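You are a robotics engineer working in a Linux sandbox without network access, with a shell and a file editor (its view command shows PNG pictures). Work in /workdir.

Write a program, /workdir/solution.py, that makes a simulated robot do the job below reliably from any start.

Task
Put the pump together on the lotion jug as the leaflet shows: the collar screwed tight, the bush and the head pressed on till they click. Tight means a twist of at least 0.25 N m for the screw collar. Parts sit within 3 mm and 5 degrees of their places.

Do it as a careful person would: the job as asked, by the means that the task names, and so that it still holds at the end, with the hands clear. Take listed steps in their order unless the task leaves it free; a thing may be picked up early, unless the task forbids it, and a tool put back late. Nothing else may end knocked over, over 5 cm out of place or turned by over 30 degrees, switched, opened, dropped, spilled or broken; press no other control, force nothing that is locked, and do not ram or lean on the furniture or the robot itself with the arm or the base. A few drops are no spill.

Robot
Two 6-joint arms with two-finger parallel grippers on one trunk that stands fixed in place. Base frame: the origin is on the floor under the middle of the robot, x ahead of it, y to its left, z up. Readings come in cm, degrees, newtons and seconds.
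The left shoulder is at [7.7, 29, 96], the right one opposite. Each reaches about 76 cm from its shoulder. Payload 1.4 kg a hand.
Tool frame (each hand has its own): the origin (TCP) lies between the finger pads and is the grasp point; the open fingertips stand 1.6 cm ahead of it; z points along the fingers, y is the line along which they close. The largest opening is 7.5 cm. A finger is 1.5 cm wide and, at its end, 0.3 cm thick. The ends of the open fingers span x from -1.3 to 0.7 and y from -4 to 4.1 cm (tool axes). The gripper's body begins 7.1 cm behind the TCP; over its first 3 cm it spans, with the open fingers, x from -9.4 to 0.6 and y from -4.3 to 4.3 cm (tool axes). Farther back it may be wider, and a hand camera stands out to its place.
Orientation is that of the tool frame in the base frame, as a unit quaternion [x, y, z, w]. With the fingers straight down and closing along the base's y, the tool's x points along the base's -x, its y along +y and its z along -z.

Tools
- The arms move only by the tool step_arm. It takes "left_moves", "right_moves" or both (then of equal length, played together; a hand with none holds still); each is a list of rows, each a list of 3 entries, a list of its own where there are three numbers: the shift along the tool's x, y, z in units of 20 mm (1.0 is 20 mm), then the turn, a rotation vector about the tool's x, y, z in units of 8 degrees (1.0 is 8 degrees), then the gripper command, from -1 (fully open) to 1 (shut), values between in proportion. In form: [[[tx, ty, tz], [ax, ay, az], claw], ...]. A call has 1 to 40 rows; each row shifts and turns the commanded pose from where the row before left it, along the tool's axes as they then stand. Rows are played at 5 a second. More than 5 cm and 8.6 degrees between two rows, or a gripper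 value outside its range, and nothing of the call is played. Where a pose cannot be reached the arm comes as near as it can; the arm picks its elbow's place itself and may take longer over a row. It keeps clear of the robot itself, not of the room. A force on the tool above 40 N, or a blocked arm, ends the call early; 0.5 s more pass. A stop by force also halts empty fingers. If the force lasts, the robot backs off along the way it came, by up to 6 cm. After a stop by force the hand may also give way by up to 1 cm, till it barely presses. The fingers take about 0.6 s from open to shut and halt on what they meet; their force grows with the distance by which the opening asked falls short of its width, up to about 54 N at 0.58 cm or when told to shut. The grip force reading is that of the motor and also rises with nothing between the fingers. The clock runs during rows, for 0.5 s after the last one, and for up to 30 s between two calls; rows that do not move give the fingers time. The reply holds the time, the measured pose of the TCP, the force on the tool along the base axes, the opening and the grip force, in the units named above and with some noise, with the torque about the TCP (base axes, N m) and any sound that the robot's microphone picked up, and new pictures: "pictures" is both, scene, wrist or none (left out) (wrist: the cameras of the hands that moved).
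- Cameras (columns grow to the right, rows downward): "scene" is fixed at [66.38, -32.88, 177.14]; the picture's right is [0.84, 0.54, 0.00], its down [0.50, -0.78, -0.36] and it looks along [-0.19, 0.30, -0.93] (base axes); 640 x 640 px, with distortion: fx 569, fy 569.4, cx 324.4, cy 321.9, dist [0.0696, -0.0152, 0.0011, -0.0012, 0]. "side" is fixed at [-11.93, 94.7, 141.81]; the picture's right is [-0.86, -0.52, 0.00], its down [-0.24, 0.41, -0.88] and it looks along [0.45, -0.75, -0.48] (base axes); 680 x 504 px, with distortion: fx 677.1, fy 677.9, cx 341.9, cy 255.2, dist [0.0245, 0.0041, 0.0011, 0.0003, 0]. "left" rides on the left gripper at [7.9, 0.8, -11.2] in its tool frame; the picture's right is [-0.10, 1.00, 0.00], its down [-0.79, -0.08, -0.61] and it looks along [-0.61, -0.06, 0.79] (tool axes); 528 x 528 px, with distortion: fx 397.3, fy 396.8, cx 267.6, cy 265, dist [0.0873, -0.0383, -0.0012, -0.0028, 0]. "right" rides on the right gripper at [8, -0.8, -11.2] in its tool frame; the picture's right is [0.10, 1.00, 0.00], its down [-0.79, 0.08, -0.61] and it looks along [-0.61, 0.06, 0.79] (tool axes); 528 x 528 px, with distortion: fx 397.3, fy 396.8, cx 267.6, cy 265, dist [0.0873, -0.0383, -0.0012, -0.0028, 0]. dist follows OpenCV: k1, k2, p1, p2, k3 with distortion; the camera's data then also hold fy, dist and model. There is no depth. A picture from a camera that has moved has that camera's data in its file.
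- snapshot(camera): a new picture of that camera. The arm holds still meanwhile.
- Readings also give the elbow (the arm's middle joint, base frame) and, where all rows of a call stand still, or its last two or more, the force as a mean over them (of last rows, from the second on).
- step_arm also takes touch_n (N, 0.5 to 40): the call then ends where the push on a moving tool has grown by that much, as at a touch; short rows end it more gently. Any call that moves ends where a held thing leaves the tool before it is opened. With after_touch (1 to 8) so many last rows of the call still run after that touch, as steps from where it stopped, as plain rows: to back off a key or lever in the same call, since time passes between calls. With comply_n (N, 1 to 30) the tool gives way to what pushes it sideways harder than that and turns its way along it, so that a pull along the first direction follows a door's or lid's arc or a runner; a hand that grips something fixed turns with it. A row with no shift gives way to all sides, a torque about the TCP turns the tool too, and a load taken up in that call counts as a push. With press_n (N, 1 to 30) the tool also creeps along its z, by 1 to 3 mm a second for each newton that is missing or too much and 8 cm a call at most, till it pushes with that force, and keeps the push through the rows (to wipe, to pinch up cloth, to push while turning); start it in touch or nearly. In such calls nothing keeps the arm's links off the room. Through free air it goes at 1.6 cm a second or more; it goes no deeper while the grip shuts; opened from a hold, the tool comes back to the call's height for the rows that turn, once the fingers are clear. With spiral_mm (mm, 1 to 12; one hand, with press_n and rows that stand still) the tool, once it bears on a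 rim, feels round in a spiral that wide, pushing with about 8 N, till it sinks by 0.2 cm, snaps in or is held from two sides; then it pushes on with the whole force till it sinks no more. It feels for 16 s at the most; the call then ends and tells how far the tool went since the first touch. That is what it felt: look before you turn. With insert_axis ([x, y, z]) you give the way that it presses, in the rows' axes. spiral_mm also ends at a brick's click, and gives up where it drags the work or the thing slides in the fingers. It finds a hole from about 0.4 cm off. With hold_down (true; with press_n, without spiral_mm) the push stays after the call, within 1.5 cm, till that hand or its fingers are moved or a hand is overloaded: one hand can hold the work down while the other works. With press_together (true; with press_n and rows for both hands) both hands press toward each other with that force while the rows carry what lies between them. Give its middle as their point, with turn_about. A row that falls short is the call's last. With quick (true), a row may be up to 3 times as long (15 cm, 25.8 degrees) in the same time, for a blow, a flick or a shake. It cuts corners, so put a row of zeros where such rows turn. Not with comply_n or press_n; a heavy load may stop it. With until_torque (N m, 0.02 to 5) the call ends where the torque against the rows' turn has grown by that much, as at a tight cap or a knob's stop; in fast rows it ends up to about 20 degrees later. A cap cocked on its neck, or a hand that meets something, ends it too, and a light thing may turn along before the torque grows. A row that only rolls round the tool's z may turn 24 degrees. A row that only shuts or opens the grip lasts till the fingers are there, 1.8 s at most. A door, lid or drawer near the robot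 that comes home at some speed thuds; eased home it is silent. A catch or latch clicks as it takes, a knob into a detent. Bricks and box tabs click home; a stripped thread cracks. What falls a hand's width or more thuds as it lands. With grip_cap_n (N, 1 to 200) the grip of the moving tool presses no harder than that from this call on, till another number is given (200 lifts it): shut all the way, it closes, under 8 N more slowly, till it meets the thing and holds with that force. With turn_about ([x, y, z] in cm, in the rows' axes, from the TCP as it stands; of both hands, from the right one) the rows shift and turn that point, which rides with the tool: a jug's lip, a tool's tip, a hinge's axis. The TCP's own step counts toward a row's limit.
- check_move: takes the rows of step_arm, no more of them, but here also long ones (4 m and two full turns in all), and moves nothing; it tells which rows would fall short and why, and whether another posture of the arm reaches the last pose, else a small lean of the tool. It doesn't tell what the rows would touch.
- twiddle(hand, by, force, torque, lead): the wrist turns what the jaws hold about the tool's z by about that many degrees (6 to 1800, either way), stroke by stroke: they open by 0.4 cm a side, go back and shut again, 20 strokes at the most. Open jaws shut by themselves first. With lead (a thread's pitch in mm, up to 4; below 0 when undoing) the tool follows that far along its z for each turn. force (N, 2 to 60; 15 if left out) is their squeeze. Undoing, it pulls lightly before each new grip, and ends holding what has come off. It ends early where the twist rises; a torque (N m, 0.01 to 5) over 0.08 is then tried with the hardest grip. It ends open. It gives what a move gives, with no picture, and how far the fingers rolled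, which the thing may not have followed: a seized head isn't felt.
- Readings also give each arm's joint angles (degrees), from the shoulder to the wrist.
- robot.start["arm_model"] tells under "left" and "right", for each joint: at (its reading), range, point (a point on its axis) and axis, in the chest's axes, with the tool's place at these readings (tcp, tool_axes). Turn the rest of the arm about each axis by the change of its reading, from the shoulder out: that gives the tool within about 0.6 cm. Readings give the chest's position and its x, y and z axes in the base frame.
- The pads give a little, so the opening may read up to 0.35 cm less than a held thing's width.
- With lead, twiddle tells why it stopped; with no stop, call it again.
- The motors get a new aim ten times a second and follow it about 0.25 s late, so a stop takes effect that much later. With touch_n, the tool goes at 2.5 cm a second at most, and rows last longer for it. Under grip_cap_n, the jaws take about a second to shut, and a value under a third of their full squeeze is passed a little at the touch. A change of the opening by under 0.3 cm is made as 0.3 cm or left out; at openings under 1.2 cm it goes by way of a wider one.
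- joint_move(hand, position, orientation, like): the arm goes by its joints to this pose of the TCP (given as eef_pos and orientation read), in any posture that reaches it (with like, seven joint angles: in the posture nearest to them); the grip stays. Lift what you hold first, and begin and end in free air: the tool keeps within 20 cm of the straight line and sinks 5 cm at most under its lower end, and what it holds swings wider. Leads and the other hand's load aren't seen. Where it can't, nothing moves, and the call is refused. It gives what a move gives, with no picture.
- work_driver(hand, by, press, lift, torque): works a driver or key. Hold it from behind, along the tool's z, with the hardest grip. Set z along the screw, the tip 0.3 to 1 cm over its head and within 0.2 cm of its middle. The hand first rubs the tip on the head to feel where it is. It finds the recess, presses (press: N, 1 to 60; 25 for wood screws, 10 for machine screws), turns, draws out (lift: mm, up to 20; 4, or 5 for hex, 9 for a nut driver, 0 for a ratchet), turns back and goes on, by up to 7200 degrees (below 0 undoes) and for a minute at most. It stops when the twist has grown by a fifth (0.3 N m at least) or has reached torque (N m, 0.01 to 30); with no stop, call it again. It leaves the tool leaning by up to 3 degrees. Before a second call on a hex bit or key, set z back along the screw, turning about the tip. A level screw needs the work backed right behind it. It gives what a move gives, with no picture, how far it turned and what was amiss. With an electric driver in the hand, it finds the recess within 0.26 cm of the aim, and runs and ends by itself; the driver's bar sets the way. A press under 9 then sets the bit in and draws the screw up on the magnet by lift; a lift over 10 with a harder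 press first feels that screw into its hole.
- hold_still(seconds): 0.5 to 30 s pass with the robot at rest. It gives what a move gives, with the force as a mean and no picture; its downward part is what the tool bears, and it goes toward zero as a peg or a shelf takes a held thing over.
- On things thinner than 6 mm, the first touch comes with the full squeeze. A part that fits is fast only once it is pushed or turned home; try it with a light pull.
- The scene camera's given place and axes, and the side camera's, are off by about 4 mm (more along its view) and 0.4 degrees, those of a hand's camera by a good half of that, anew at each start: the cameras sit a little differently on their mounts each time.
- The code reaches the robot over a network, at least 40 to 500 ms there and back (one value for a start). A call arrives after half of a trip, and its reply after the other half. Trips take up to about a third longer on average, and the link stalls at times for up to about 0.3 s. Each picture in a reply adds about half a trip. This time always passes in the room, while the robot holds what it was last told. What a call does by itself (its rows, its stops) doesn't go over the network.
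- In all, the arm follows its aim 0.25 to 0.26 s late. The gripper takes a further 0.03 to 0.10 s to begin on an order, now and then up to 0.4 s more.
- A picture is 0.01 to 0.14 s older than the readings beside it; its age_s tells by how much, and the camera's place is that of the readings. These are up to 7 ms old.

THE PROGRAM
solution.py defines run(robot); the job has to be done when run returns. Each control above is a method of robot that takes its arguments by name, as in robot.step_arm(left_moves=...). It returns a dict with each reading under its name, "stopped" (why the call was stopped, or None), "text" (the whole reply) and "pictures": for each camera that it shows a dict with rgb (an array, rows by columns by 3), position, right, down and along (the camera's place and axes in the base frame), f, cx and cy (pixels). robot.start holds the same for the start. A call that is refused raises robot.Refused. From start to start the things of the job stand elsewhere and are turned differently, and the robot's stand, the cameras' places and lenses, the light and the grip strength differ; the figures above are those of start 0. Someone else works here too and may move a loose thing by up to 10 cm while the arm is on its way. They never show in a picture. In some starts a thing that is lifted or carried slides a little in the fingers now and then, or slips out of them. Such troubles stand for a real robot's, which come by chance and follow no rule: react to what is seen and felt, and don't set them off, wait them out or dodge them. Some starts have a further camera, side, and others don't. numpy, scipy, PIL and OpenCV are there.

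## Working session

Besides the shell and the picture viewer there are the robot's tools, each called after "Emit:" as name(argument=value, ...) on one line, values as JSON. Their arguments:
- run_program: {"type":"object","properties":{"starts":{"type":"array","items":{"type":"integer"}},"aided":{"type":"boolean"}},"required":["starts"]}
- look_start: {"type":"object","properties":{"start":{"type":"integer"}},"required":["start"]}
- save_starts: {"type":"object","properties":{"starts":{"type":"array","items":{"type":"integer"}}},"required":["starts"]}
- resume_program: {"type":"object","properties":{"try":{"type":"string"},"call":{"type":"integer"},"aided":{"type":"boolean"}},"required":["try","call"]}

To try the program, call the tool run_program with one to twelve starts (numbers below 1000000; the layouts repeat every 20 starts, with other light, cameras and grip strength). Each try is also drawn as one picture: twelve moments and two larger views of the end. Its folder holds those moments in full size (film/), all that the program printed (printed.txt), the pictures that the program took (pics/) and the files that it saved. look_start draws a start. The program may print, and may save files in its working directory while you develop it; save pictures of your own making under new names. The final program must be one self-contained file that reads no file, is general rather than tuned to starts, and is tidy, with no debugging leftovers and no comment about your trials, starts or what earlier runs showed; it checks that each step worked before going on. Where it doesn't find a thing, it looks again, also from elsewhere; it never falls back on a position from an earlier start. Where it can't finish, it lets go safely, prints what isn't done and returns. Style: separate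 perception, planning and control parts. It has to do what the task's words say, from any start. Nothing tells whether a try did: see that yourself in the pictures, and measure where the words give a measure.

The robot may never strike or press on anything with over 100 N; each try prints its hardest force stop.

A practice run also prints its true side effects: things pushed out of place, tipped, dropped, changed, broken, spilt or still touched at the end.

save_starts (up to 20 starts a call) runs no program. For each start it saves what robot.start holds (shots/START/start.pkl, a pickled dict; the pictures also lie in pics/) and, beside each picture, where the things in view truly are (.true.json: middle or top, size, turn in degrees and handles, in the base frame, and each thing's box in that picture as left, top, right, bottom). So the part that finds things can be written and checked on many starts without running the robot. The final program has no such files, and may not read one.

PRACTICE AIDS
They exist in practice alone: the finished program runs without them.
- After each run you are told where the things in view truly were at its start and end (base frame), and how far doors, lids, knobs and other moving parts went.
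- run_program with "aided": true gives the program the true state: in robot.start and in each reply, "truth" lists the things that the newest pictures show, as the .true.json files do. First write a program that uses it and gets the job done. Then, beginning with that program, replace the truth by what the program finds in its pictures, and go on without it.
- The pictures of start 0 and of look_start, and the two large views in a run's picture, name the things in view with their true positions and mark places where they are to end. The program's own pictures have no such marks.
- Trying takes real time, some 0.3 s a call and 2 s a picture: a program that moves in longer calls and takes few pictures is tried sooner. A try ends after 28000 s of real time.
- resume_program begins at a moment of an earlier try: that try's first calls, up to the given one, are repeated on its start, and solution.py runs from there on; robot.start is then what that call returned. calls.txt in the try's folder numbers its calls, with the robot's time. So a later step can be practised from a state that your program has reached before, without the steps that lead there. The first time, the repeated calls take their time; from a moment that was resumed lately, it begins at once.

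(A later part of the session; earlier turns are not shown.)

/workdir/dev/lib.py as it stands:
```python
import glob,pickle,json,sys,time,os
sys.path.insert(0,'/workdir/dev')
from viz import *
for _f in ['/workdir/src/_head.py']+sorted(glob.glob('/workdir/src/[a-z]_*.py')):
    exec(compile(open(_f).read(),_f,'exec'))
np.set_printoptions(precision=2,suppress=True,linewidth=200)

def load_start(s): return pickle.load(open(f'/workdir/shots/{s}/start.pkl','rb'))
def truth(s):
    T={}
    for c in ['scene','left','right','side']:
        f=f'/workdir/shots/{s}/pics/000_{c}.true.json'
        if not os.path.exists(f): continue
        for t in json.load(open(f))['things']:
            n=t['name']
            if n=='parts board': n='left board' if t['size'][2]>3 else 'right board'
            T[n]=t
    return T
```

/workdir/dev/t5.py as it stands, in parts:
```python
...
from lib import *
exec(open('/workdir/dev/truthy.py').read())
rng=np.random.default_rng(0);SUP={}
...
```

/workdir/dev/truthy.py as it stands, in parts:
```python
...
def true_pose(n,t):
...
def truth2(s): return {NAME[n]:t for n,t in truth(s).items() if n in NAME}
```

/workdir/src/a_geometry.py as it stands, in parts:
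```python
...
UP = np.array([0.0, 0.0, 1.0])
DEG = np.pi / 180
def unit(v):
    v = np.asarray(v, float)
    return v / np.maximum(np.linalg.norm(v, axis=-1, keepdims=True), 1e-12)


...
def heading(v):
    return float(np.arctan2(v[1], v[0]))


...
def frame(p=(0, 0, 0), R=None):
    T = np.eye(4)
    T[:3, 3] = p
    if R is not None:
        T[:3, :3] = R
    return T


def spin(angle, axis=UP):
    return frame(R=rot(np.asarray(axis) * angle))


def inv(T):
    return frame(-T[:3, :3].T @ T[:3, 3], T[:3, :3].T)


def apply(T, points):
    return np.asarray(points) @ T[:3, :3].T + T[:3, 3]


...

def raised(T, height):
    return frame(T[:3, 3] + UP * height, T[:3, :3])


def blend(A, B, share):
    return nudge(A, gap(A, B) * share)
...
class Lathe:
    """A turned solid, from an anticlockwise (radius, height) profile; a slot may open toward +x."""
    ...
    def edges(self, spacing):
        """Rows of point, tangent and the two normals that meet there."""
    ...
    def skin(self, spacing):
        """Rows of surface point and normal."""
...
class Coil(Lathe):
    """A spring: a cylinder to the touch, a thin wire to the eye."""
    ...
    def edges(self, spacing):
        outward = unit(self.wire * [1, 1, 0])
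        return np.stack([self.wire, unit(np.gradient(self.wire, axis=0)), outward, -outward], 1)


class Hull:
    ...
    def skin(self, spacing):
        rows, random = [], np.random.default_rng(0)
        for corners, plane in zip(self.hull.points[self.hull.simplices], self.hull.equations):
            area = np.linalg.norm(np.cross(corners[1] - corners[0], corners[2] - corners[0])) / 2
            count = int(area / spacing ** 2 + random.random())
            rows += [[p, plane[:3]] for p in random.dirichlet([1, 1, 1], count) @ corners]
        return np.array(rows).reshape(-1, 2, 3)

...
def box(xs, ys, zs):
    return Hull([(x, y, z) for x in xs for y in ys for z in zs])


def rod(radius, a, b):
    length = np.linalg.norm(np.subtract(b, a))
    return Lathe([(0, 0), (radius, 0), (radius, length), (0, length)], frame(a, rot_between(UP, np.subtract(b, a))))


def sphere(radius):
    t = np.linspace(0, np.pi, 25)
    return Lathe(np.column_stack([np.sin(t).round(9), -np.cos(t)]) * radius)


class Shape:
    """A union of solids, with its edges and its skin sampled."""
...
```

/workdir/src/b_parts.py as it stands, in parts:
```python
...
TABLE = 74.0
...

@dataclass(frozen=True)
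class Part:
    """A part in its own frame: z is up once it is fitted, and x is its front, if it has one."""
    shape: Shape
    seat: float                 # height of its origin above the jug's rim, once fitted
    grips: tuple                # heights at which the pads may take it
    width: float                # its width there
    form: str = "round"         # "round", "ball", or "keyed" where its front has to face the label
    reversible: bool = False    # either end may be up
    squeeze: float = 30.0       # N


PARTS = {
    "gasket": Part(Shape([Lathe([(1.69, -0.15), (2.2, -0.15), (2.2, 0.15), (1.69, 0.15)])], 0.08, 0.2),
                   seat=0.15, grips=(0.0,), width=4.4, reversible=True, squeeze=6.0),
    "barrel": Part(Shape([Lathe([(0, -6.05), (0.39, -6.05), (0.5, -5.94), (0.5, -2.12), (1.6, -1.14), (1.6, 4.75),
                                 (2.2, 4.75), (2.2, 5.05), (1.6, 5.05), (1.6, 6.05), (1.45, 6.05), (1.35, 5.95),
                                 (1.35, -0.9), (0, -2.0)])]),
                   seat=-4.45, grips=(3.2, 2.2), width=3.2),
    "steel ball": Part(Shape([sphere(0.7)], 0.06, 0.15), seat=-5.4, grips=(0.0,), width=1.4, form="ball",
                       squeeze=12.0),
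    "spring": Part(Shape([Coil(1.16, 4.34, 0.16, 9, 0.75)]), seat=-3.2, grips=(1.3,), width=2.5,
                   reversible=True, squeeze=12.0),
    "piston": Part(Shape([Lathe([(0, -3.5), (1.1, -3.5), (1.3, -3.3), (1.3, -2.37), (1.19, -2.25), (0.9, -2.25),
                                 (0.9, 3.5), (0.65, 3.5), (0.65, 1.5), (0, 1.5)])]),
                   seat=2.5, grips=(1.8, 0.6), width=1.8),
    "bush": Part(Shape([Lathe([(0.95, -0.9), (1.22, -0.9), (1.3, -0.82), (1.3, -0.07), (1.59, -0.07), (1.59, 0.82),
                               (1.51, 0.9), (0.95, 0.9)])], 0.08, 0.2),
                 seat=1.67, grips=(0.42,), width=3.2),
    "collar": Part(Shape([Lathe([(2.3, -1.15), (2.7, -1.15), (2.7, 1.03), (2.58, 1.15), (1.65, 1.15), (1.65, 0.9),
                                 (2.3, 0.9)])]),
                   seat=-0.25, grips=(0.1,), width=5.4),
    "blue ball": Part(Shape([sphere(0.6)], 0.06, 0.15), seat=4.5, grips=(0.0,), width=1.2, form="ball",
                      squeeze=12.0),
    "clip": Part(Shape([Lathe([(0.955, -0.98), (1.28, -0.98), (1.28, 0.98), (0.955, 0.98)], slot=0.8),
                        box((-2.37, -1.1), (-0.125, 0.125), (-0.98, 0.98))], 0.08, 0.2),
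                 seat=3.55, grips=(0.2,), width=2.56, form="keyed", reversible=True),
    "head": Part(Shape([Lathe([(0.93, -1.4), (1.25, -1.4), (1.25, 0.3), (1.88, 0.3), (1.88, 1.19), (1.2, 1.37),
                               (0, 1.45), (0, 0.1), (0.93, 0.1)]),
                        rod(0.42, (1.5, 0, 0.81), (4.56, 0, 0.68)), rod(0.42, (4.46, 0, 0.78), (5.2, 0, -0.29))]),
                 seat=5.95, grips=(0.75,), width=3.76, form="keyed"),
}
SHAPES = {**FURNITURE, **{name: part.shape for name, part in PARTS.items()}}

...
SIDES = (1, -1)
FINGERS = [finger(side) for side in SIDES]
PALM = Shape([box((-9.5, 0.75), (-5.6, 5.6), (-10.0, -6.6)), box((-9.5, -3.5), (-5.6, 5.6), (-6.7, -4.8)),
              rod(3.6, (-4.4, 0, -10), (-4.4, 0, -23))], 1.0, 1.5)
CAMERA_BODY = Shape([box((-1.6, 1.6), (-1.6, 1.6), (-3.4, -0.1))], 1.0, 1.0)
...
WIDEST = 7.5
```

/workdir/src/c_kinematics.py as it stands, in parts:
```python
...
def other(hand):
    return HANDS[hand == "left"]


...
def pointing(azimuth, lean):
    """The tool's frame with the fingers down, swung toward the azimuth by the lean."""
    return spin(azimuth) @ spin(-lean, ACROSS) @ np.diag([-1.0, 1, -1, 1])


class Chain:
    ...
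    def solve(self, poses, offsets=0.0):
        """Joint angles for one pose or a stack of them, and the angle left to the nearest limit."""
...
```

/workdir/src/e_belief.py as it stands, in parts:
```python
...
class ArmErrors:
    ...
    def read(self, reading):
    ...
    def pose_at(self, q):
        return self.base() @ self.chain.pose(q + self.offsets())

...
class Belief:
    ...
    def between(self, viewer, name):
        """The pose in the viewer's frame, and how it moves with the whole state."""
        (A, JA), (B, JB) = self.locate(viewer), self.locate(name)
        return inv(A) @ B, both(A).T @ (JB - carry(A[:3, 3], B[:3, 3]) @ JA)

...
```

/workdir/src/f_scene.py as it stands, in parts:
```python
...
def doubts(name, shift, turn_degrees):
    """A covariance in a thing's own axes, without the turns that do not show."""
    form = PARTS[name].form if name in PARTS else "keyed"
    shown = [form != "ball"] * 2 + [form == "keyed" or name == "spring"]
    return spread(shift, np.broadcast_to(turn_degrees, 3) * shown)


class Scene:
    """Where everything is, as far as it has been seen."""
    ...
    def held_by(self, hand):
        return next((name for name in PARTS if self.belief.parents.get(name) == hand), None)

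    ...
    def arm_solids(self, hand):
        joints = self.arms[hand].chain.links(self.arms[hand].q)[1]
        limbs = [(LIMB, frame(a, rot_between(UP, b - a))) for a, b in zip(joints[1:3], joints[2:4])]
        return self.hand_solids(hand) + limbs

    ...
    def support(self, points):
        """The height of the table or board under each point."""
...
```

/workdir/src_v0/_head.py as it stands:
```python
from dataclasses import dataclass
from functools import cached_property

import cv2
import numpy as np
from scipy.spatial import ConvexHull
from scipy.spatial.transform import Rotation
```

```bash
cd /workdir; python3 - <<'E'
s=open('src/b_parts.py').read()
a=s.index('@dataclass(frozen=True)\nclass Part');b=s.index('SHAPES = {')
s=s[:a]+'''@dataclass(frozen=True)
class Part:
    """A part in its own frame: z is up once it is fitted, and x is its front, if it has one."""
    shape: Shape
    seat: float                 # height of its origin above the jug's rim, once fitted
    meets: float                # height above its seat at which it meets what is fitted already
    let_go: tuple               # heights above its seat at which the fingers may let go, the best first
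    grips: tuple                # (height, width) where the pads may take it, the best first
    form: str = "round"         # "round", "ball", or "keyed" where its front has to face the label
    reversible: bool = False    # either end may be up
    squeeze: float = 30.0       # N
    sway: float = 180.0         # how far round from its front or back the fingers may come, in degrees


PARTS = {
    "gasket": Part(
        Shape([Lathe([(1.69, -0.15), (2.2, -0.15), (2.2, 0.15), (1.69, 0.15)])], 0.08, 0.2),
        seat=0.15, meets=0.0, let_go=(0.4, 0.55, 0.7), grips=((0.0, 4.4),), reversible=True, squeeze=6.0),
    "barrel": Part(
        Shape([Lathe([(0, -6.05), (0.39, -6.05), (0.5, -5.94), (0.5, -2.12), (1.6, -1.14), (1.6, 4.75), (2.2, 4.75),
                      (2.2, 5.05), (1.6, 5.05), (1.6, 6.05), (1.45, 6.05), (1.35, 5.95), (1.35, -0.9), (0, -2.0)])]),
        seat=-4.45, meets=6.3, let_go=(2.8, 3.4, 4.0, 4.6), grips=((3.2, 3.2), (2.2, 3.2), (0.5, 3.2), (-4.0, 1.0))),
    "steel ball": Part(
        Shape([sphere(0.7)], 0.06, 0.15),
        seat=-5.4, meets=7.0, let_go=(7.9, 8.2), grips=((0.0, 1.4),), form="ball", squeeze=12.0),
    "spring": Part(
        Shape([Coil(1.16, 4.34, 0.16, 9, 0.75)]),
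        seat=-3.2, meets=7.05, let_go=(4.8, 5.3, 5.8), grips=((1.2, 2.5),), reversible=True, squeeze=12.0),
    "piston": Part(
        Shape([Lathe([(0, -3.5), (1.1, -3.5), (1.3, -3.3), (1.3, -2.37), (1.19, -2.25), (0.9, -2.25), (0.9, 3.5),
                      (0.65, 3.5), (0.65, 1.5), (0, 1.5)])]),
        seat=2.5, meets=2.6, let_go=(0.2, 0.7), grips=((1.6, 1.8), (0.4, 1.8))),
    "bush": Part(
        Shape([Lathe([(0.95, -0.9), (1.22, -0.9), (1.3, -0.82), (1.3, -0.07), (1.59, -0.07), (1.59, 0.82),
                      (1.51, 0.9), (0.95, 0.9)])], 0.08, 0.2),
        seat=1.67, meets=5.2, let_go=(0.7, 1.2, 2.0), grips=((0.42, 3.2),)),
    "collar": Part(
        Shape([Lathe([(2.3, -1.15), (2.7, -1.15), (2.7, 1.03), (2.58, 1.15), (1.65, 1.15), (1.65, 0.9), (2.3, 0.9)])]),
        seat=-0.25, meets=2.0, let_go=(1.0,), grips=((0.1, 5.4),)),
    "blue ball": Part(
        Shape([sphere(0.6)], 0.06, 0.15),
        seat=4.5, meets=1.5, let_go=(2.2, 2.4), grips=((0.0, 1.2),), form="ball", squeeze=12.0),
    "clip": Part(
        Shape([Lathe([(0.955, -0.98), (1.28, -0.98), (1.28, 0.98), (0.955, 0.98)], slot=0.8),
               box((-2.37, -1.1), (-0.125, 0.125), (-0.98, 0.98))], 0.08, 0.2),
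        seat=3.55, meets=3.45, let_go=(0.15, 0.6), grips=((0.2, 2.56),), form="keyed", reversible=True, sway=31.0),
    "head": Part(
        Shape([Lathe([(0.93, -1.4), (1.25, -1.4), (1.25, 0.3), (1.88, 0.3), (1.88, 1.19), (1.2, 1.37), (0, 1.45),
                      (0, 0.1), (0.93, 0.1)]),
               rod(0.42, (1.5, 0, 0.81), (4.56, 0, 0.68)), rod(0.42, (4.46, 0, 0.78), (5.2, 0, -0.29))]),
        seat=5.95, meets=1.45, let_go=(0.3,), grips=((0.75, 3.76), (-0.65, 2.5)), form="keyed"),
}
'''+s[b:]
open('src/b_parts.py','w').write(s)
E
cat > src/m_planner.py <<'E'
# ======================================================================================
# Planning: clearance, routes, grasps and viewpoints
# ======================================================================================

BITES = ((-0.2, 0.0), (-0.1, 0.45), (0.0, 0.8), (0.15, 1.05))       # x and z of the spot on the pads
APPROACH = 5.0
FLIP = spin(np.pi, (1, 0, 0))


def thinned(points, spacing):
    return points[np.unique(np.round(points / spacing), axis=0, return_index=True)[1]]


def finger_points(shape):
    points = np.vstack([shape.corners, shape.edges[shape.creased, 0], shape.skin[:, 0]])
    near_tip = points[:, 2] > -1.5
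    return np.vstack([shape.corners, thinned(points[near_tip], 0.45), thinned(points[~near_tip], 1.2)])


FINGER_POINTS = [finger_points(shape) for shape in FINGERS]
PALM_POINTS = thinned(np.vstack([PALM.edges[:, 0], PALM.skin[:, 0]]), 2.0)
CAMERA_POINTS = np.vstack([CAMERA_BODY.corners, CAMERA_BODY.edges[:, 0]])


def pad_points(opening):
    return np.vstack([points + [0, side * opening / 2, 0] for points, side in zip(FINGER_POINTS, SIDES)])


class Room:
    """What one hand has to keep clear of."""

    def __init__(self, scene, hand, without=(), extra=(), with_other_arm=True):
        solids = scene.solids([*without, scene.held_by(hand)]) + list(extra)
        solids += scene.arm_solids(other(hand)) if with_other_arm else []
        self.solids = [(solid, inv(pose), apply(pose, solid.centre)) for shape, pose in solids for solid in shape.solids]
        self.body = np.vstack([PALM_POINTS, apply(scene.mounts[hand], CAMERA_POINTS)])

    def distance(self, points, enough=3.0):
        nearest = min(enough, points[:, 2].min() - TABLE)
        low, high = points.min(0), points.max(0)
        for solid, back, centre in self.solids:
            if np.linalg.norm(centre - np.clip(centre, low, high)) < solid.radius + nearest:
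                near = points[np.sum((points - centre) ** 2, 1) < (solid.radius + max(nearest, 0)) ** 2]
                if len(near):
                    nearest = min(nearest, solid.distance(apply(back, near)).min())
        return float(nearest)

    def clearance(self, tools, opening, load=np.zeros((0, 3)), enough=3.0):
        """The least gap around the hand, and what it carries, at these poses of the tool."""
        front = np.vstack([pad_points(opening), load])
        for tool in np.reshape(tools, (-1, 4, 4)):
            enough = self.distance(apply(tool, front), enough)
            enough = self.distance(apply(tool, self.body), enough + 0.3) - 0.3
        return enough


def plan_route(scene, hand, goal):
    """Joint waypoints to the goal: straight if that is free, else with the arm lifted between."""
    arm, room, held = scene.arms[hand], Room(scene, hand), scene.held_by(hand)
    load = apply(scene.belief.poses[held], thinned(SHAPES[held].skin[:, 0], 0.9)) if held else np.zeros((0, 3))

    @cache
    def waypoint(end, lift):
        q = (arm.q, goal)[end] + np.array([0, -1, 0, 0.7, 0, 0]) * lift * DEG
        return np.clip(q, arm.chain.limits[0] + 2 * DEG, arm.chain.limits[1] - 2 * DEG) if lift else q

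    @cache
    def free(a, b):
        a, b = waypoint(*a), waypoint(*b)
        shares = np.linspace(0, 1, int(np.abs(b - a).max() / (3 * DEG)) + 2)
        return room.clearance([arm.pose_at(a + share * (b - a)) for share in shares], scene.openings[hand], load)

    ends = [free((end, 0), (end, 0)) for end in (0, 1)]
    best = (-np.inf, None)
    for first, last in sorted(product((0, 5, 11, 19, 30), repeat=2), key=lambda lifts: sum(lifts) + max(lifts)):
        stops = [(0, 0), (0, first), (1, last), (1, 0)]
        wanted = [0.7 * ends[0], min(2.0, 0.7 * ends[0] + first, 0.7 * ends[1] + last), 0.7 * ends[1]]
        spare = min(free(a, b) - min(want, want / 0.7) for a, b, want in zip(stops, stops[1:], wanted))
        if spare > best[0]:
            best = (spare, [waypoint(*stop) for stop in dict.fromkeys(stops)][1:])
        if spare > -0.02:
            break
    return best[1]


@dataclass
class Hold:
    """A way to hold a part: the tool in the part's frame, short of the part's own symmetry."""
    tool: np.ndarray
    width: float
    cost: float


@cache
def holds(name):
    part, found = PARTS[name], []
    if part.form == "ball":
        return [Hold(frame([-x, 0, -z]), part.grips[0][1], 0.1 * z) for x, z in BITES]
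    arounds = [a for a in range(-180, 180, 15) if min(abs(a), 180 - abs(a)) < part.sway] if part.form == "keyed" else [0]
    for (rank, (height, width)), around, lean, (x, z) in product(enumerate(part.grips), arounds, range(-150, 151, 10), BITES):
        tool = frame([0, 0, height]) @ pointing(around * DEG, lean * DEG) @ frame([-x, 0, -z])
        if (part.shape.distance(apply(tool, pad_points(width + 0.3))).min() > 0.06
                and PALM.distance(apply(inv(tool), part.shape.corners)).min() > 0.3):
            found.append(Hold(tool, width, 0.4 * rank + 0.4 * z + 0.3 * abs(np.sin(around * DEG))))
    return found


@cache
def symmetries(name):
    """The changes of a part's frame that leave it the same."""
    part, azimuths = PARTS[name], np.arange(0, 360, 10) * DEG
    if part.form == "ball":
        return np.array([pointing(azimuth, lean * DEG) for azimuth in azimuths for lean in range(0, 61, 10)])
    same = [spin(azimuth) for azimuth in azimuths] if part.form == "round" else [np.eye(4)]
    return np.array(same + [FLIP @ T for T in same if part.reversible])


def lifted(tools, height):
    return frame([0, 0, height]) @ tools


def backed(tools, distance):
    return tools @ frame([0, 0, -distance])


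def posture_cost(arm, tools, others):
    """How awkward the tool's poses are for the arm, given the other poses that go with each."""
    q, room = arm.solve(tools)
    for poses in others:
        room = np.minimum(room, arm.solve(poses)[1])
    cost = (2.0 * np.maximum(1 - room / (14 * DEG), 0) ** 2 + 0.15 * q[..., 5] ** 2 + 0.5 * (q[..., 4] - np.pi / 2) ** 2
            + 8.0 * tools[..., 2, 1] ** 2)
    return np.where((room > 1.5 * DEG) & (np.abs(tools[..., 2, 1]) < 0.45), cost, np.inf)


def tightness_cost(clearance, wanted):
    return 1.5 * max(1 - clearance / wanted, 0) ** 2 + 12 * max(0.08 - clearance, 0)


@dataclass
class Stance:
    """Where the tool is as the fingers shut or open, and how wide they are to be when open."""
    tool: np.ndarray
    opening: float
    cost: float
    height: float = 0.0


class Site:
    """A place where a part is to be taken or left; all its holds are rated roughly, the best of them closely."""

    def __init__(self, scene, hand, name, pose):
        self.part, self.holds = PARTS[name], holds(name)
        self.room = Room(scene, hand, [name], with_other_arm=False)
        pose = frame(pose[:3, 3]) if self.part.form == "ball" else pose
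        self.tools = (pose @ symmetries(name))[None] @ np.array([hold.tool for hold in self.holds])[:, None]
        self.rough = np.full(self.tools.shape[:2], np.inf)
        likely = (self.tools[..., 2, 2] < 0.05) & (np.abs(self.tools[..., 2, 1]) < 0.45)
        self.rough[likely] = self.rate_roughly(scene.arms[hand], self.tools[likely])
        self.known = {}

    def stance(self, index):
        if index not in self.known:
            best = Stance(None, 0, np.inf)
            for k in np.argsort(self.rough[index]):
                if self.rough[index, k] >= best.cost:
                    break
                stance = self.rate_closely(self.tools[index, k], self.holds[index])
                stance.cost += self.rough[index, k]
                best = min(best, stance, key=lambda each: each.cost)
            self.known[index] = best
        return self.known[index]


class OnTable(Site):
    CORNERS = np.array([(0.67, 0, 1.46, 1), (-0.41, 0, 1.46, 1), (-1.55, 0, 0.3, 1), (9.6, 0, -11.2, 1), (-9.5, 0, -4.8, 1)])

    def __init__(self, scene, hand, name, pose):
        self.floor, self.back = float(scene.support(pose[:3, 3])), inv(pose)
        super().__init__(scene, hand, name, pose)

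    def rate_roughly(self, arm, tools):
        lowest = (tools[:, 2] @ self.CORNERS.T).min(1)
        cost = posture_cost(arm, tools, [lifted(tools, 2.5), backed(tools, APPROACH)]) + 1.2 * (1 + tools[:, 2, 2])
        return np.where(lowest > TABLE + 0.05, cost, np.inf)

    def rate_closely(self, tool, hold):
        stances = []
        for slack, cost in ((1.5, 0.0), (0.8, 0.5)):
            opening = min(hold.width + slack, WIDEST)
            clearance = self.room.clearance([tool, backed(tool, 1.5), backed(tool, APPROACH)], opening, enough=0.5)
            clearance = min(clearance, self.room.clearance(tool, hold.width, enough=0.5))
            stances.append(Stance(tool, opening, cost + tightness_cost(clearance, 0.45)))
            if clearance > 0.25:
                break
        return min(stances, key=lambda stance: stance.cost)


class OnJug(Site):
    def rate_roughly(self, arm, tools):
        top = max(self.part.meets, self.part.let_go[-1])
        cost = posture_cost(arm, lifted(tools, self.part.let_go[0]), [lifted(tools, top + 1.5)])
        upright = np.abs(tools[:, 2, 1]) < 0.05
        return np.where(upright, cost + 1.5 * (np.arccos(-tools[:, 2, 2]) - 20 * DEG) ** 2, np.inf)

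    def rate_closely(self, tool, hold):
        stances, opening = [], min(hold.width + 1.0, WIDEST)
        for rank, height in enumerate(self.part.let_go):
            pose = lifted(tool, height)
            clearance = min(self.room.clearance(pose, width, enough=0.3) for width in (hold.width, opening))
            stances.append(Stance(tool, opening, 0.25 * rank + tightness_cost(clearance, 0.25), height))
            if clearance > 0.2:
                break
        return min(stances, key=lambda stance: stance.cost)


@dataclass
class Transfer:
    hand: str = None
    hold: Hold = None
    take: Stance = None
    leave: Stance = None
    cost: float = np.inf


def plan_transfer(hand, source, target, limit=9.0):
    """The best way for a hand to take a part from one site to another."""
    rough = np.array([hold.cost for hold in source.holds]) + source.rough.min(1) + target.rough.min(1)
    best = Transfer(cost=limit)
    for index in np.argsort(rough):
        if rough[index] >= best.cost:
            break
        hold, take = source.holds[index], source.stance(index)
        if hold.cost + take.cost + target.rough[index].min() < best.cost:
            leave = target.stance(index)
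            best = min(best, Transfer(hand, hold, take, leave, hold.cost + take.cost + leave.cost),
                       key=lambda transfer: transfer.cost)
    return best


def seat_pose(scene, name):
    """Where a part is to end: upright over the neck, its front toward the label."""
    return scene.pose("jug") @ frame([0, 0, PARTS[name].seat]) @ spin(np.pi)


def plan_fitting(scene, name, pose, limit=9.0):
    transfers = [plan_transfer(hand, OnTable(scene, hand, name, pose), OnJug(scene, hand, name, seat_pose(scene, name)), limit)
                 for hand in HANDS]
    return min(transfers, key=lambda transfer: transfer.cost)


def plan_view(scene, hand, point, distance, lean=25, away_from=(), azimuth=None):
    """Joint angles from which the hand's camera has the point in the free part of its picture.

    The hand keeps clear of the solids given as away_from, and comes as near as it can to the azimuth.
    """
    arm = scene.arms[hand]
    room = Room(scene, hand, extra=away_from, with_other_arm=not away_from)
    azimuth = heading(point - arm.chain.base) if azimuth is None else azimuth
    options = np.array(list(product(np.arange(-90, 91, 10) * DEG, np.arange(-5, 61, 5) * DEG, distance * np.array([1, 1.15, 1.35, 1.7, 2.2]))))
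    spot = scene.mounts[hand][:3, :3] @ unit([0, -0.3, 1])
    tools = np.array([frame(point) @ pointing(azimuth + turn, slant) @ frame(-scene.mounts[hand][:3, 3] - far * spot)
                      for turn, slant, far in options])
    costs = (posture_cost(arm, tools, []) + 3 * options[:, 0] ** 2 + 3 * (options[:, 1] - lean * DEG) ** 2
             + 2 * (options[:, 2] / distance - 1))
    for index in np.argsort(costs)[:np.isfinite(costs).sum()]:
        if room.clearance(tools[index], scene.openings[hand]) > 2.0:
            return arm.solve(tools[index])[0]
    return None
E
sed -i 's/^from functools import cached_property/from functools import cache, cached_property\nfrom itertools import product/' src/_head.py
python3 - <<'E'
s=open('/workdir/src/a_geometry.py').read()
s=s.replace('''def raised(T, height):
    return frame(T[:3, 3] + UP * height, T[:3, :3])


''','')
open('/workdir/src/a_geometry.py','w').write(s)
E
cat > dev/t6.py <<'E'
import sys;sys.path.insert(0,'/workdir/dev')
from lib import *
exec(open('/workdir/dev/truthy.py').read())
def describe(t):
    if t.hand is None: return 'NONE'
    f=lambda T:'%.0f/%.0f'%(heading(np.cross(T[:3,1],UP))/DEG,np.arccos(-T[2,2])/DEG)
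    return '%s %.1f %s>%s h%.1f'%(t.hand[0],t.cost,f(t.take.tool),f(t.leave.tool),t.leave.height)
def true_scene(s):
    st=load_start(s);T=truth2(s);sc=Scene(st)
    for n,t in T.items(): sc.belief.put(n,true_pose(n,t),doubts(n,.1,1))
    return sc,T
if __name__=='__main__':
  for s in map(int,sys.argv[1:]):
    sc,T=true_scene(s);t0=time.time();out=[]
    if 'jug' not in T: print(s,'no jug');continue
    for n in PARTS:
        if n in T: out.append(n[:4]+': '+describe(plan_fitting(sc,n,sc.pose(n))))
        sc.belief.put(n,seat_pose(sc,n),doubts(n,.1,1))
    print(s,'%.0fs'%(time.time()-t0),' | '.join(out),flush=True)
E
OMP_NUM_THREADS=1 python3 dev/t6.py $(seq 0 19)
```

```text
0 7s gask: l 1.0 -10/20>-40/20 h0.6 | barr: l 5.1 2/21>-0/90 h3.4 | stee: l 0.3 10/0>-40/30 h7.9 | spri: l 0.5 10/30>-40/30 h4.8 | pist: l 0.2 0/30>-40/30 h0.2 | bush: r 0.4 10/20>30/20 h0.7 | coll: r 0.5 10/20>30/20 h1.0 | blue: r 0.9 -10/0>30/20 h2.4 | clip: NONE | head: r 0.2 -33/20>0/20 h0.3
1 no jug
2 7s gask: l 0.8 -10/10>-40/10 h0.6 | barr: l 3.1 -59/12>-60/80 h3.4 | stee: l 0.3 -30/0>-40/20 h7.9 | spri: l 0.4 0/10>-40/10 h4.8 | pist: l 0.1 -10/10>-40/10 h0.2 | bush: NONE | coll: r 0.4 30/10>40/10 h1.0 | blue: r 0.9 10/0>40/20 h2.4 | clip: r 1.0 -81/20>30/20 h0.1 | head: r 1.0 -66/20>150/20 h0.3
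3 no jug
4 no jug
5 5s gask: l 0.8 0/10>-30/10 h0.6 | barr: NONE | stee: l 0.3 20/0>-30/20 h7.9 | spri: l 2.4 -97/40>70/50 h4.8 | pist: l 0.1 10/10>-30/10 h0.2 | bush: r 0.7 -9/28>40/40 h0.7 | coll: r 0.3 -20/20>40/20 h1.0 | blue: r 0.9 20/0>40/30 h2.4 | clip: NONE | head: r 0.4 3/30>0/30 h0.3
6 7s gask: l 1.1 0/20>-40/20 h0.6 | barr: l 2.7 15/4>-40/80 h3.4 | stee: l 0.4 50/0>-40/20 h7.9 | spri: l 0.4 0/20>-40/20 h4.8 | pist: l 0.1 -10/20>-40/20 h0.2 | bush: r 0.6 20/20>40/20 h0.7 | coll: r 0.5 10/10>40/10 h1.0 | blue: r 0.9 -20/0>40/20 h2.4 | clip: r 1.1 -93/20>30/20 h0.1 | head: r 0.2 2/20>0/20 h0.3
7 no jug
8 4s gask: l 1.3 -10/30>-30/30 h0.7 | barr: NONE | stee: l 1.3 -10/30>-30/30 h7.9 | spri: l 0.8 0/40>-30/40 h4.8 | pist: l 0.5 10/40>-30/40 h0.2 | bush: r 0.5 -10/30>30/30 h0.7 | coll: r 0.6 -10/30>30/30 h1.0 | blue: r 0.9 -10/0>30/30 h2.4 | clip: r 0.9 -30/30>30/30 h0.1 | head: NONE
9 no jug
10 6s gask: l 1.0 -20/20>-50/20 h0.6 | barr: l 4.1 -30/0>-0/90 h4.0 | stee: l 0.3 -10/0>-50/20 h7.9 | spri: l 0.4 0/20>-50/20 h4.8 | pist: l 0.1 -30/20>-50/20 h0.2 | bush: r 0.4 0/10>30/10 h0.7 | coll: r 0.4 -40/10>30/10 h1.0 | blue: r 0.7 -10/0>30/10 h2.2 | clip: r 0.5 -47/10>15/10 h0.1 | head: r 0.5 -89/10>45/10 h0.3
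11 no jug
12 6s gask: r 1.1 10/20>30/20 h0.6 | barr: l 3.1 -25/11>-40/80 h3.4 | stee: l 0.3 -20/0>-40/30 h7.9 | spri: l 1.9 -18/50>-160/40 h4.8 | pist: l 0.5 0/40>-40/40 h0.2 | bush: r 0.4 10/20>30/20 h0.7 | coll: r 0.4 10/10>30/10 h1.0 | blue: r 0.9 -20/0>30/20 h2.4 | clip: NONE | head: r 0.5 -69/20>45/20 h0.3
13 6s gask: l 0.8 -10/10>-30/10 h0.6 | barr: l 3.2 34/11>-20/80 h3.4 | stee: l 0.3 10/0>-30/20 h7.9 | spri: l 0.4 10/10>-30/10 h4.8 | pist: l 0.1 0/10>-30/10 h0.2 | bush: l 0.5 -50/30>-30/30 h0.7 | coll: r 0.5 20/20>40/20 h1.0 | blue: r 1.0 -40/0>40/30 h2.4 | clip: r 1.0 -39/30>30/30 h0.1 | head: r 1.4 -46/20>165/20 h0.3
14 7s gask: l 1.0 -10/20>-40/20 h0.6 | barr: l 4.8 38/10>-0/90 h3.4 | stee: l 0.3 -40/0>-40/20 h7.9 | spri: l 0.4 10/20>-40/20 h4.8 | pist: r 0.1 60/20>40/20 h0.2 | bush: r 0.4 20/20>40/20 h0.7 | coll: r 0.4 0/10>40/10 h1.0 | blue: r 0.9 0/0>40/20 h2.4 | clip: r 0.6 13/20>0/20 h0.1 | head: r 1.0 -85/20>150/20 h0.3
15 5s gask: l 1.3 -10/30>-40/30 h0.7 | barr: NONE | stee: l 0.9 -10/20>-40/30 h7.9 | spri: r 0.4 40/20>30/20 h4.8 | pist: l 0.5 0/40>-40/40 h0.2 | bush: r 0.4 10/20>30/20 h0.7 | coll: r 0.4 10/10>30/10 h1.0 | blue: r 0.9 -30/0>30/20 h2.4 | clip: r 1.3 64/20>-30/20 h0.1 | head: NONE
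16 8s gask: l 1.0 -10/20>-40/20 h0.6 | barr: l 4.5 32/10>-0/90 h3.4 | stee: l 0.3 10/0>-40/20 h7.9 | spri: l 0.4 0/20>-40/20 h4.8 | pist: NONE | bush: r 0.4 10/20>40/20 h0.7 | coll: r 0.4 0/10>40/10 h1.0 | blue: r 0.9 -20/0>40/20 h2.4 | clip: r 0.9 75/20>0/20 h0.1 | head: r 0.4 -42/20>45/20 h0.3
17 6s gask: l 0.8 -10/10>-40/10 h0.6 | barr: l 2.7 72/24>-140/60 h3.4 | stee: l 0.6 -10/10>-40/20 h7.9 | spri: l 0.4 10/20>-40/20 h4.8 | pist: l 0.1 20/20>-40/20 h0.2 | bush: r 1.3 -63/29>40/40 h0.7 | coll: r 0.4 10/10>40/10 h1.0 | blue: r 0.9 -10/0>40/20 h2.4 | clip: r 1.5 -6/20>150/20 h0.1 | head: r 0.2 -4/20>15/20 h0.3
18 5s gask: r 1.1 10/20>20/20 h0.6 | barr: NONE | stee: l 1.7 -10/30>-40/50 h7.9 | spri: r 0.8 40/40>20/40 h4.8 | pist: r 0.5 50/40>20/40 h0.2 | bush: r 0.4 0/20>20/20 h0.7 | coll: r 0.5 0/20>20/20 h1.0 | blue: r 0.9 -30/0>20/20 h2.4 | clip: NONE | head: r 0.5 -72/20>45/20 h0.3
19 no jug
```

```bash
cd /workdir && ls -la . src dev runs && wc -l src/*.py
```

```text
.:
total 48
drwxr-xr-x  9 agent agent 4096 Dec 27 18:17 .
drwxr-xr-x 22 root  root  4096 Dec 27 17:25 ..
drwxr-xr-x  3 agent agent 4096 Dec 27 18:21 dev
drwxr-xr-x  2 agent agent 4096 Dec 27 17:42 pics
drwxr-xr-x 13 agent agent 4096 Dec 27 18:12 runs
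drwxr-xr-x 22 agent agent 4096 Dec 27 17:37 shots
-rw-r--r--  1 agent agent 1596 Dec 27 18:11 solution.py
drwxr-xr-x  2 agent agent 4096 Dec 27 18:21 src
drwxr-xr-x  2 agent agent 4096 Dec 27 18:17 src_v0
drwxr-xr-x  3 agent agent 4096 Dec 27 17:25 start0
-rw-r--r--  1 agent agent  466 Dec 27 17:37 tab.py

dev:
total 152064
drwxr-xr-x 3 agent agent      4096 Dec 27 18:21 .
drwxr-xr-x 9 agent agent      4096 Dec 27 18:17 ..
drwxr-xr-x 2 agent agent      4096 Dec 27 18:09 __pycache__
-rw-r--r-- 1 agent agent       826 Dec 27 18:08 armerr.py
-rw-r--r-- 1 agent agent      3250 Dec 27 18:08 armerr2.py
-rw-r--r-- 1 agent agent      1329 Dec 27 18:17 ba.py
-rw-r--r-- 1 agent agent     48974 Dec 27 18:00 ba_cache.pkl
-rw-r--r-- 1 agent agent 155383119 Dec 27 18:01 ba_out.pkl
-rw-r--r-- 1 agent agent    167752 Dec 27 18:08 ba_small.pkl
-rw-r--r-- 1 agent agent      1988 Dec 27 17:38 base.py
-rw-r--r-- 1 agent agent      2315 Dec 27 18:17 fitfinger.py
-rw-r--r-- 1 agent agent      5194 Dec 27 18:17 fitshapes.py
-rw-r--r-- 1 agent agent      1693 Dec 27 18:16 fitspring.py
-rw-r--r-- 1 agent agent      2155 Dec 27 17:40 kin.py
-rw-r--r-- 1 agent agent       714 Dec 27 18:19 lib.py
-rw-r--r-- 1 agent agent      4869 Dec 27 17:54 models.py
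-rw-r--r-- 1 agent agent      6784 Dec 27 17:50 mounts.pkl
-rw-r--r-- 1 agent agent      3034 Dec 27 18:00 params.json
-rw-r--r-- 1 agent agent       315 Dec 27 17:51 showba.py
-rw-r--r-- 1 agent agent       532 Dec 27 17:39 t1.py
-rw-r--r-- 1 agent agent       599 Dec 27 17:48 t2.py
-rw-r--r-- 1 agent agent       751 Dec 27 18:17 t3.py
-rw-r--r-- 1 agent agent       360 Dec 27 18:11 t4.py
-rw-r--r-- 1 agent agent      1481 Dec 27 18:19 t5.py
-rw-r--r-- 1 agent agent       876 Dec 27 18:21 t6.py
-rw-r--r-- 1 agent agent      1252 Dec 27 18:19 truthy.py
-rw-r--r-- 1 agent agent      1117 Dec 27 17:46 viz.py

runs:
total 52
drwxr-xr-x 13 agent agent 4096 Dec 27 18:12 .
drwxr-xr-x  9 agent agent 4096 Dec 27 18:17 ..
drwxr-xr-x  4 agent agent 4096 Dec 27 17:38 002_start0
drwxr-xr-x  4 agent agent 4096 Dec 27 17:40 003_start10
drwxr-xr-x  4 agent agent 4096 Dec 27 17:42 004_start0
drwxr-xr-x  4 agent agent 4096 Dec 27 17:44 005_start0
drwxr-xr-x  4 agent agent 4096 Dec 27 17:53 006_start16
drwxr-xr-x  4 agent agent 4096 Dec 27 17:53 006_start2
drwxr-xr-x  4 agent agent 4096 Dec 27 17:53 006_start5
drwxr-xr-x  4 agent agent 4096 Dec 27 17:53 006_start8
drwxr-xr-x  4 agent agent 4096 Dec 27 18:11 007_start0
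drwxr-xr-x  4 agent agent 4096 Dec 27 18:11 007_start2
drwxr-xr-x  4 agent agent 4096 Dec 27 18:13 008_start0

src:
total 92
drwxr-xr-x 2 agent agent  4096 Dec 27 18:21 .
drwxr-xr-x 9 agent agent  4096 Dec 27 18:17 ..
-rw-r--r-- 1 agent agent   222 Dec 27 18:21 _head.py
-rw-r--r-- 1 agent agent 13545 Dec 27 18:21 a_geometry.py
-rw-r--r-- 1 agent agent  5974 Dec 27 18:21 b_parts.py
-rw-r--r-- 1 agent agent  4258 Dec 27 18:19 c_kinematics.py
-rw-r--r-- 1 agent agent 12396 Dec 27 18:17 d_view.py
-rw-r--r-- 1 agent agent  7166 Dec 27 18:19 e_belief.py
-rw-r--r-- 1 agent agent  6605 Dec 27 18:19 f_scene.py
-rw-r--r-- 1 agent agent 12294 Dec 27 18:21 m_planner.py
    8 src/_head.py
  332 src/a_geometry.py
  106 src/b_parts.py
   86 src/c_kinematics.py
  241 src/d_view.py
  155 src/e_belief.py
  145 src/f_scene.py
  269 src/m_planner.py
 1342 total
```

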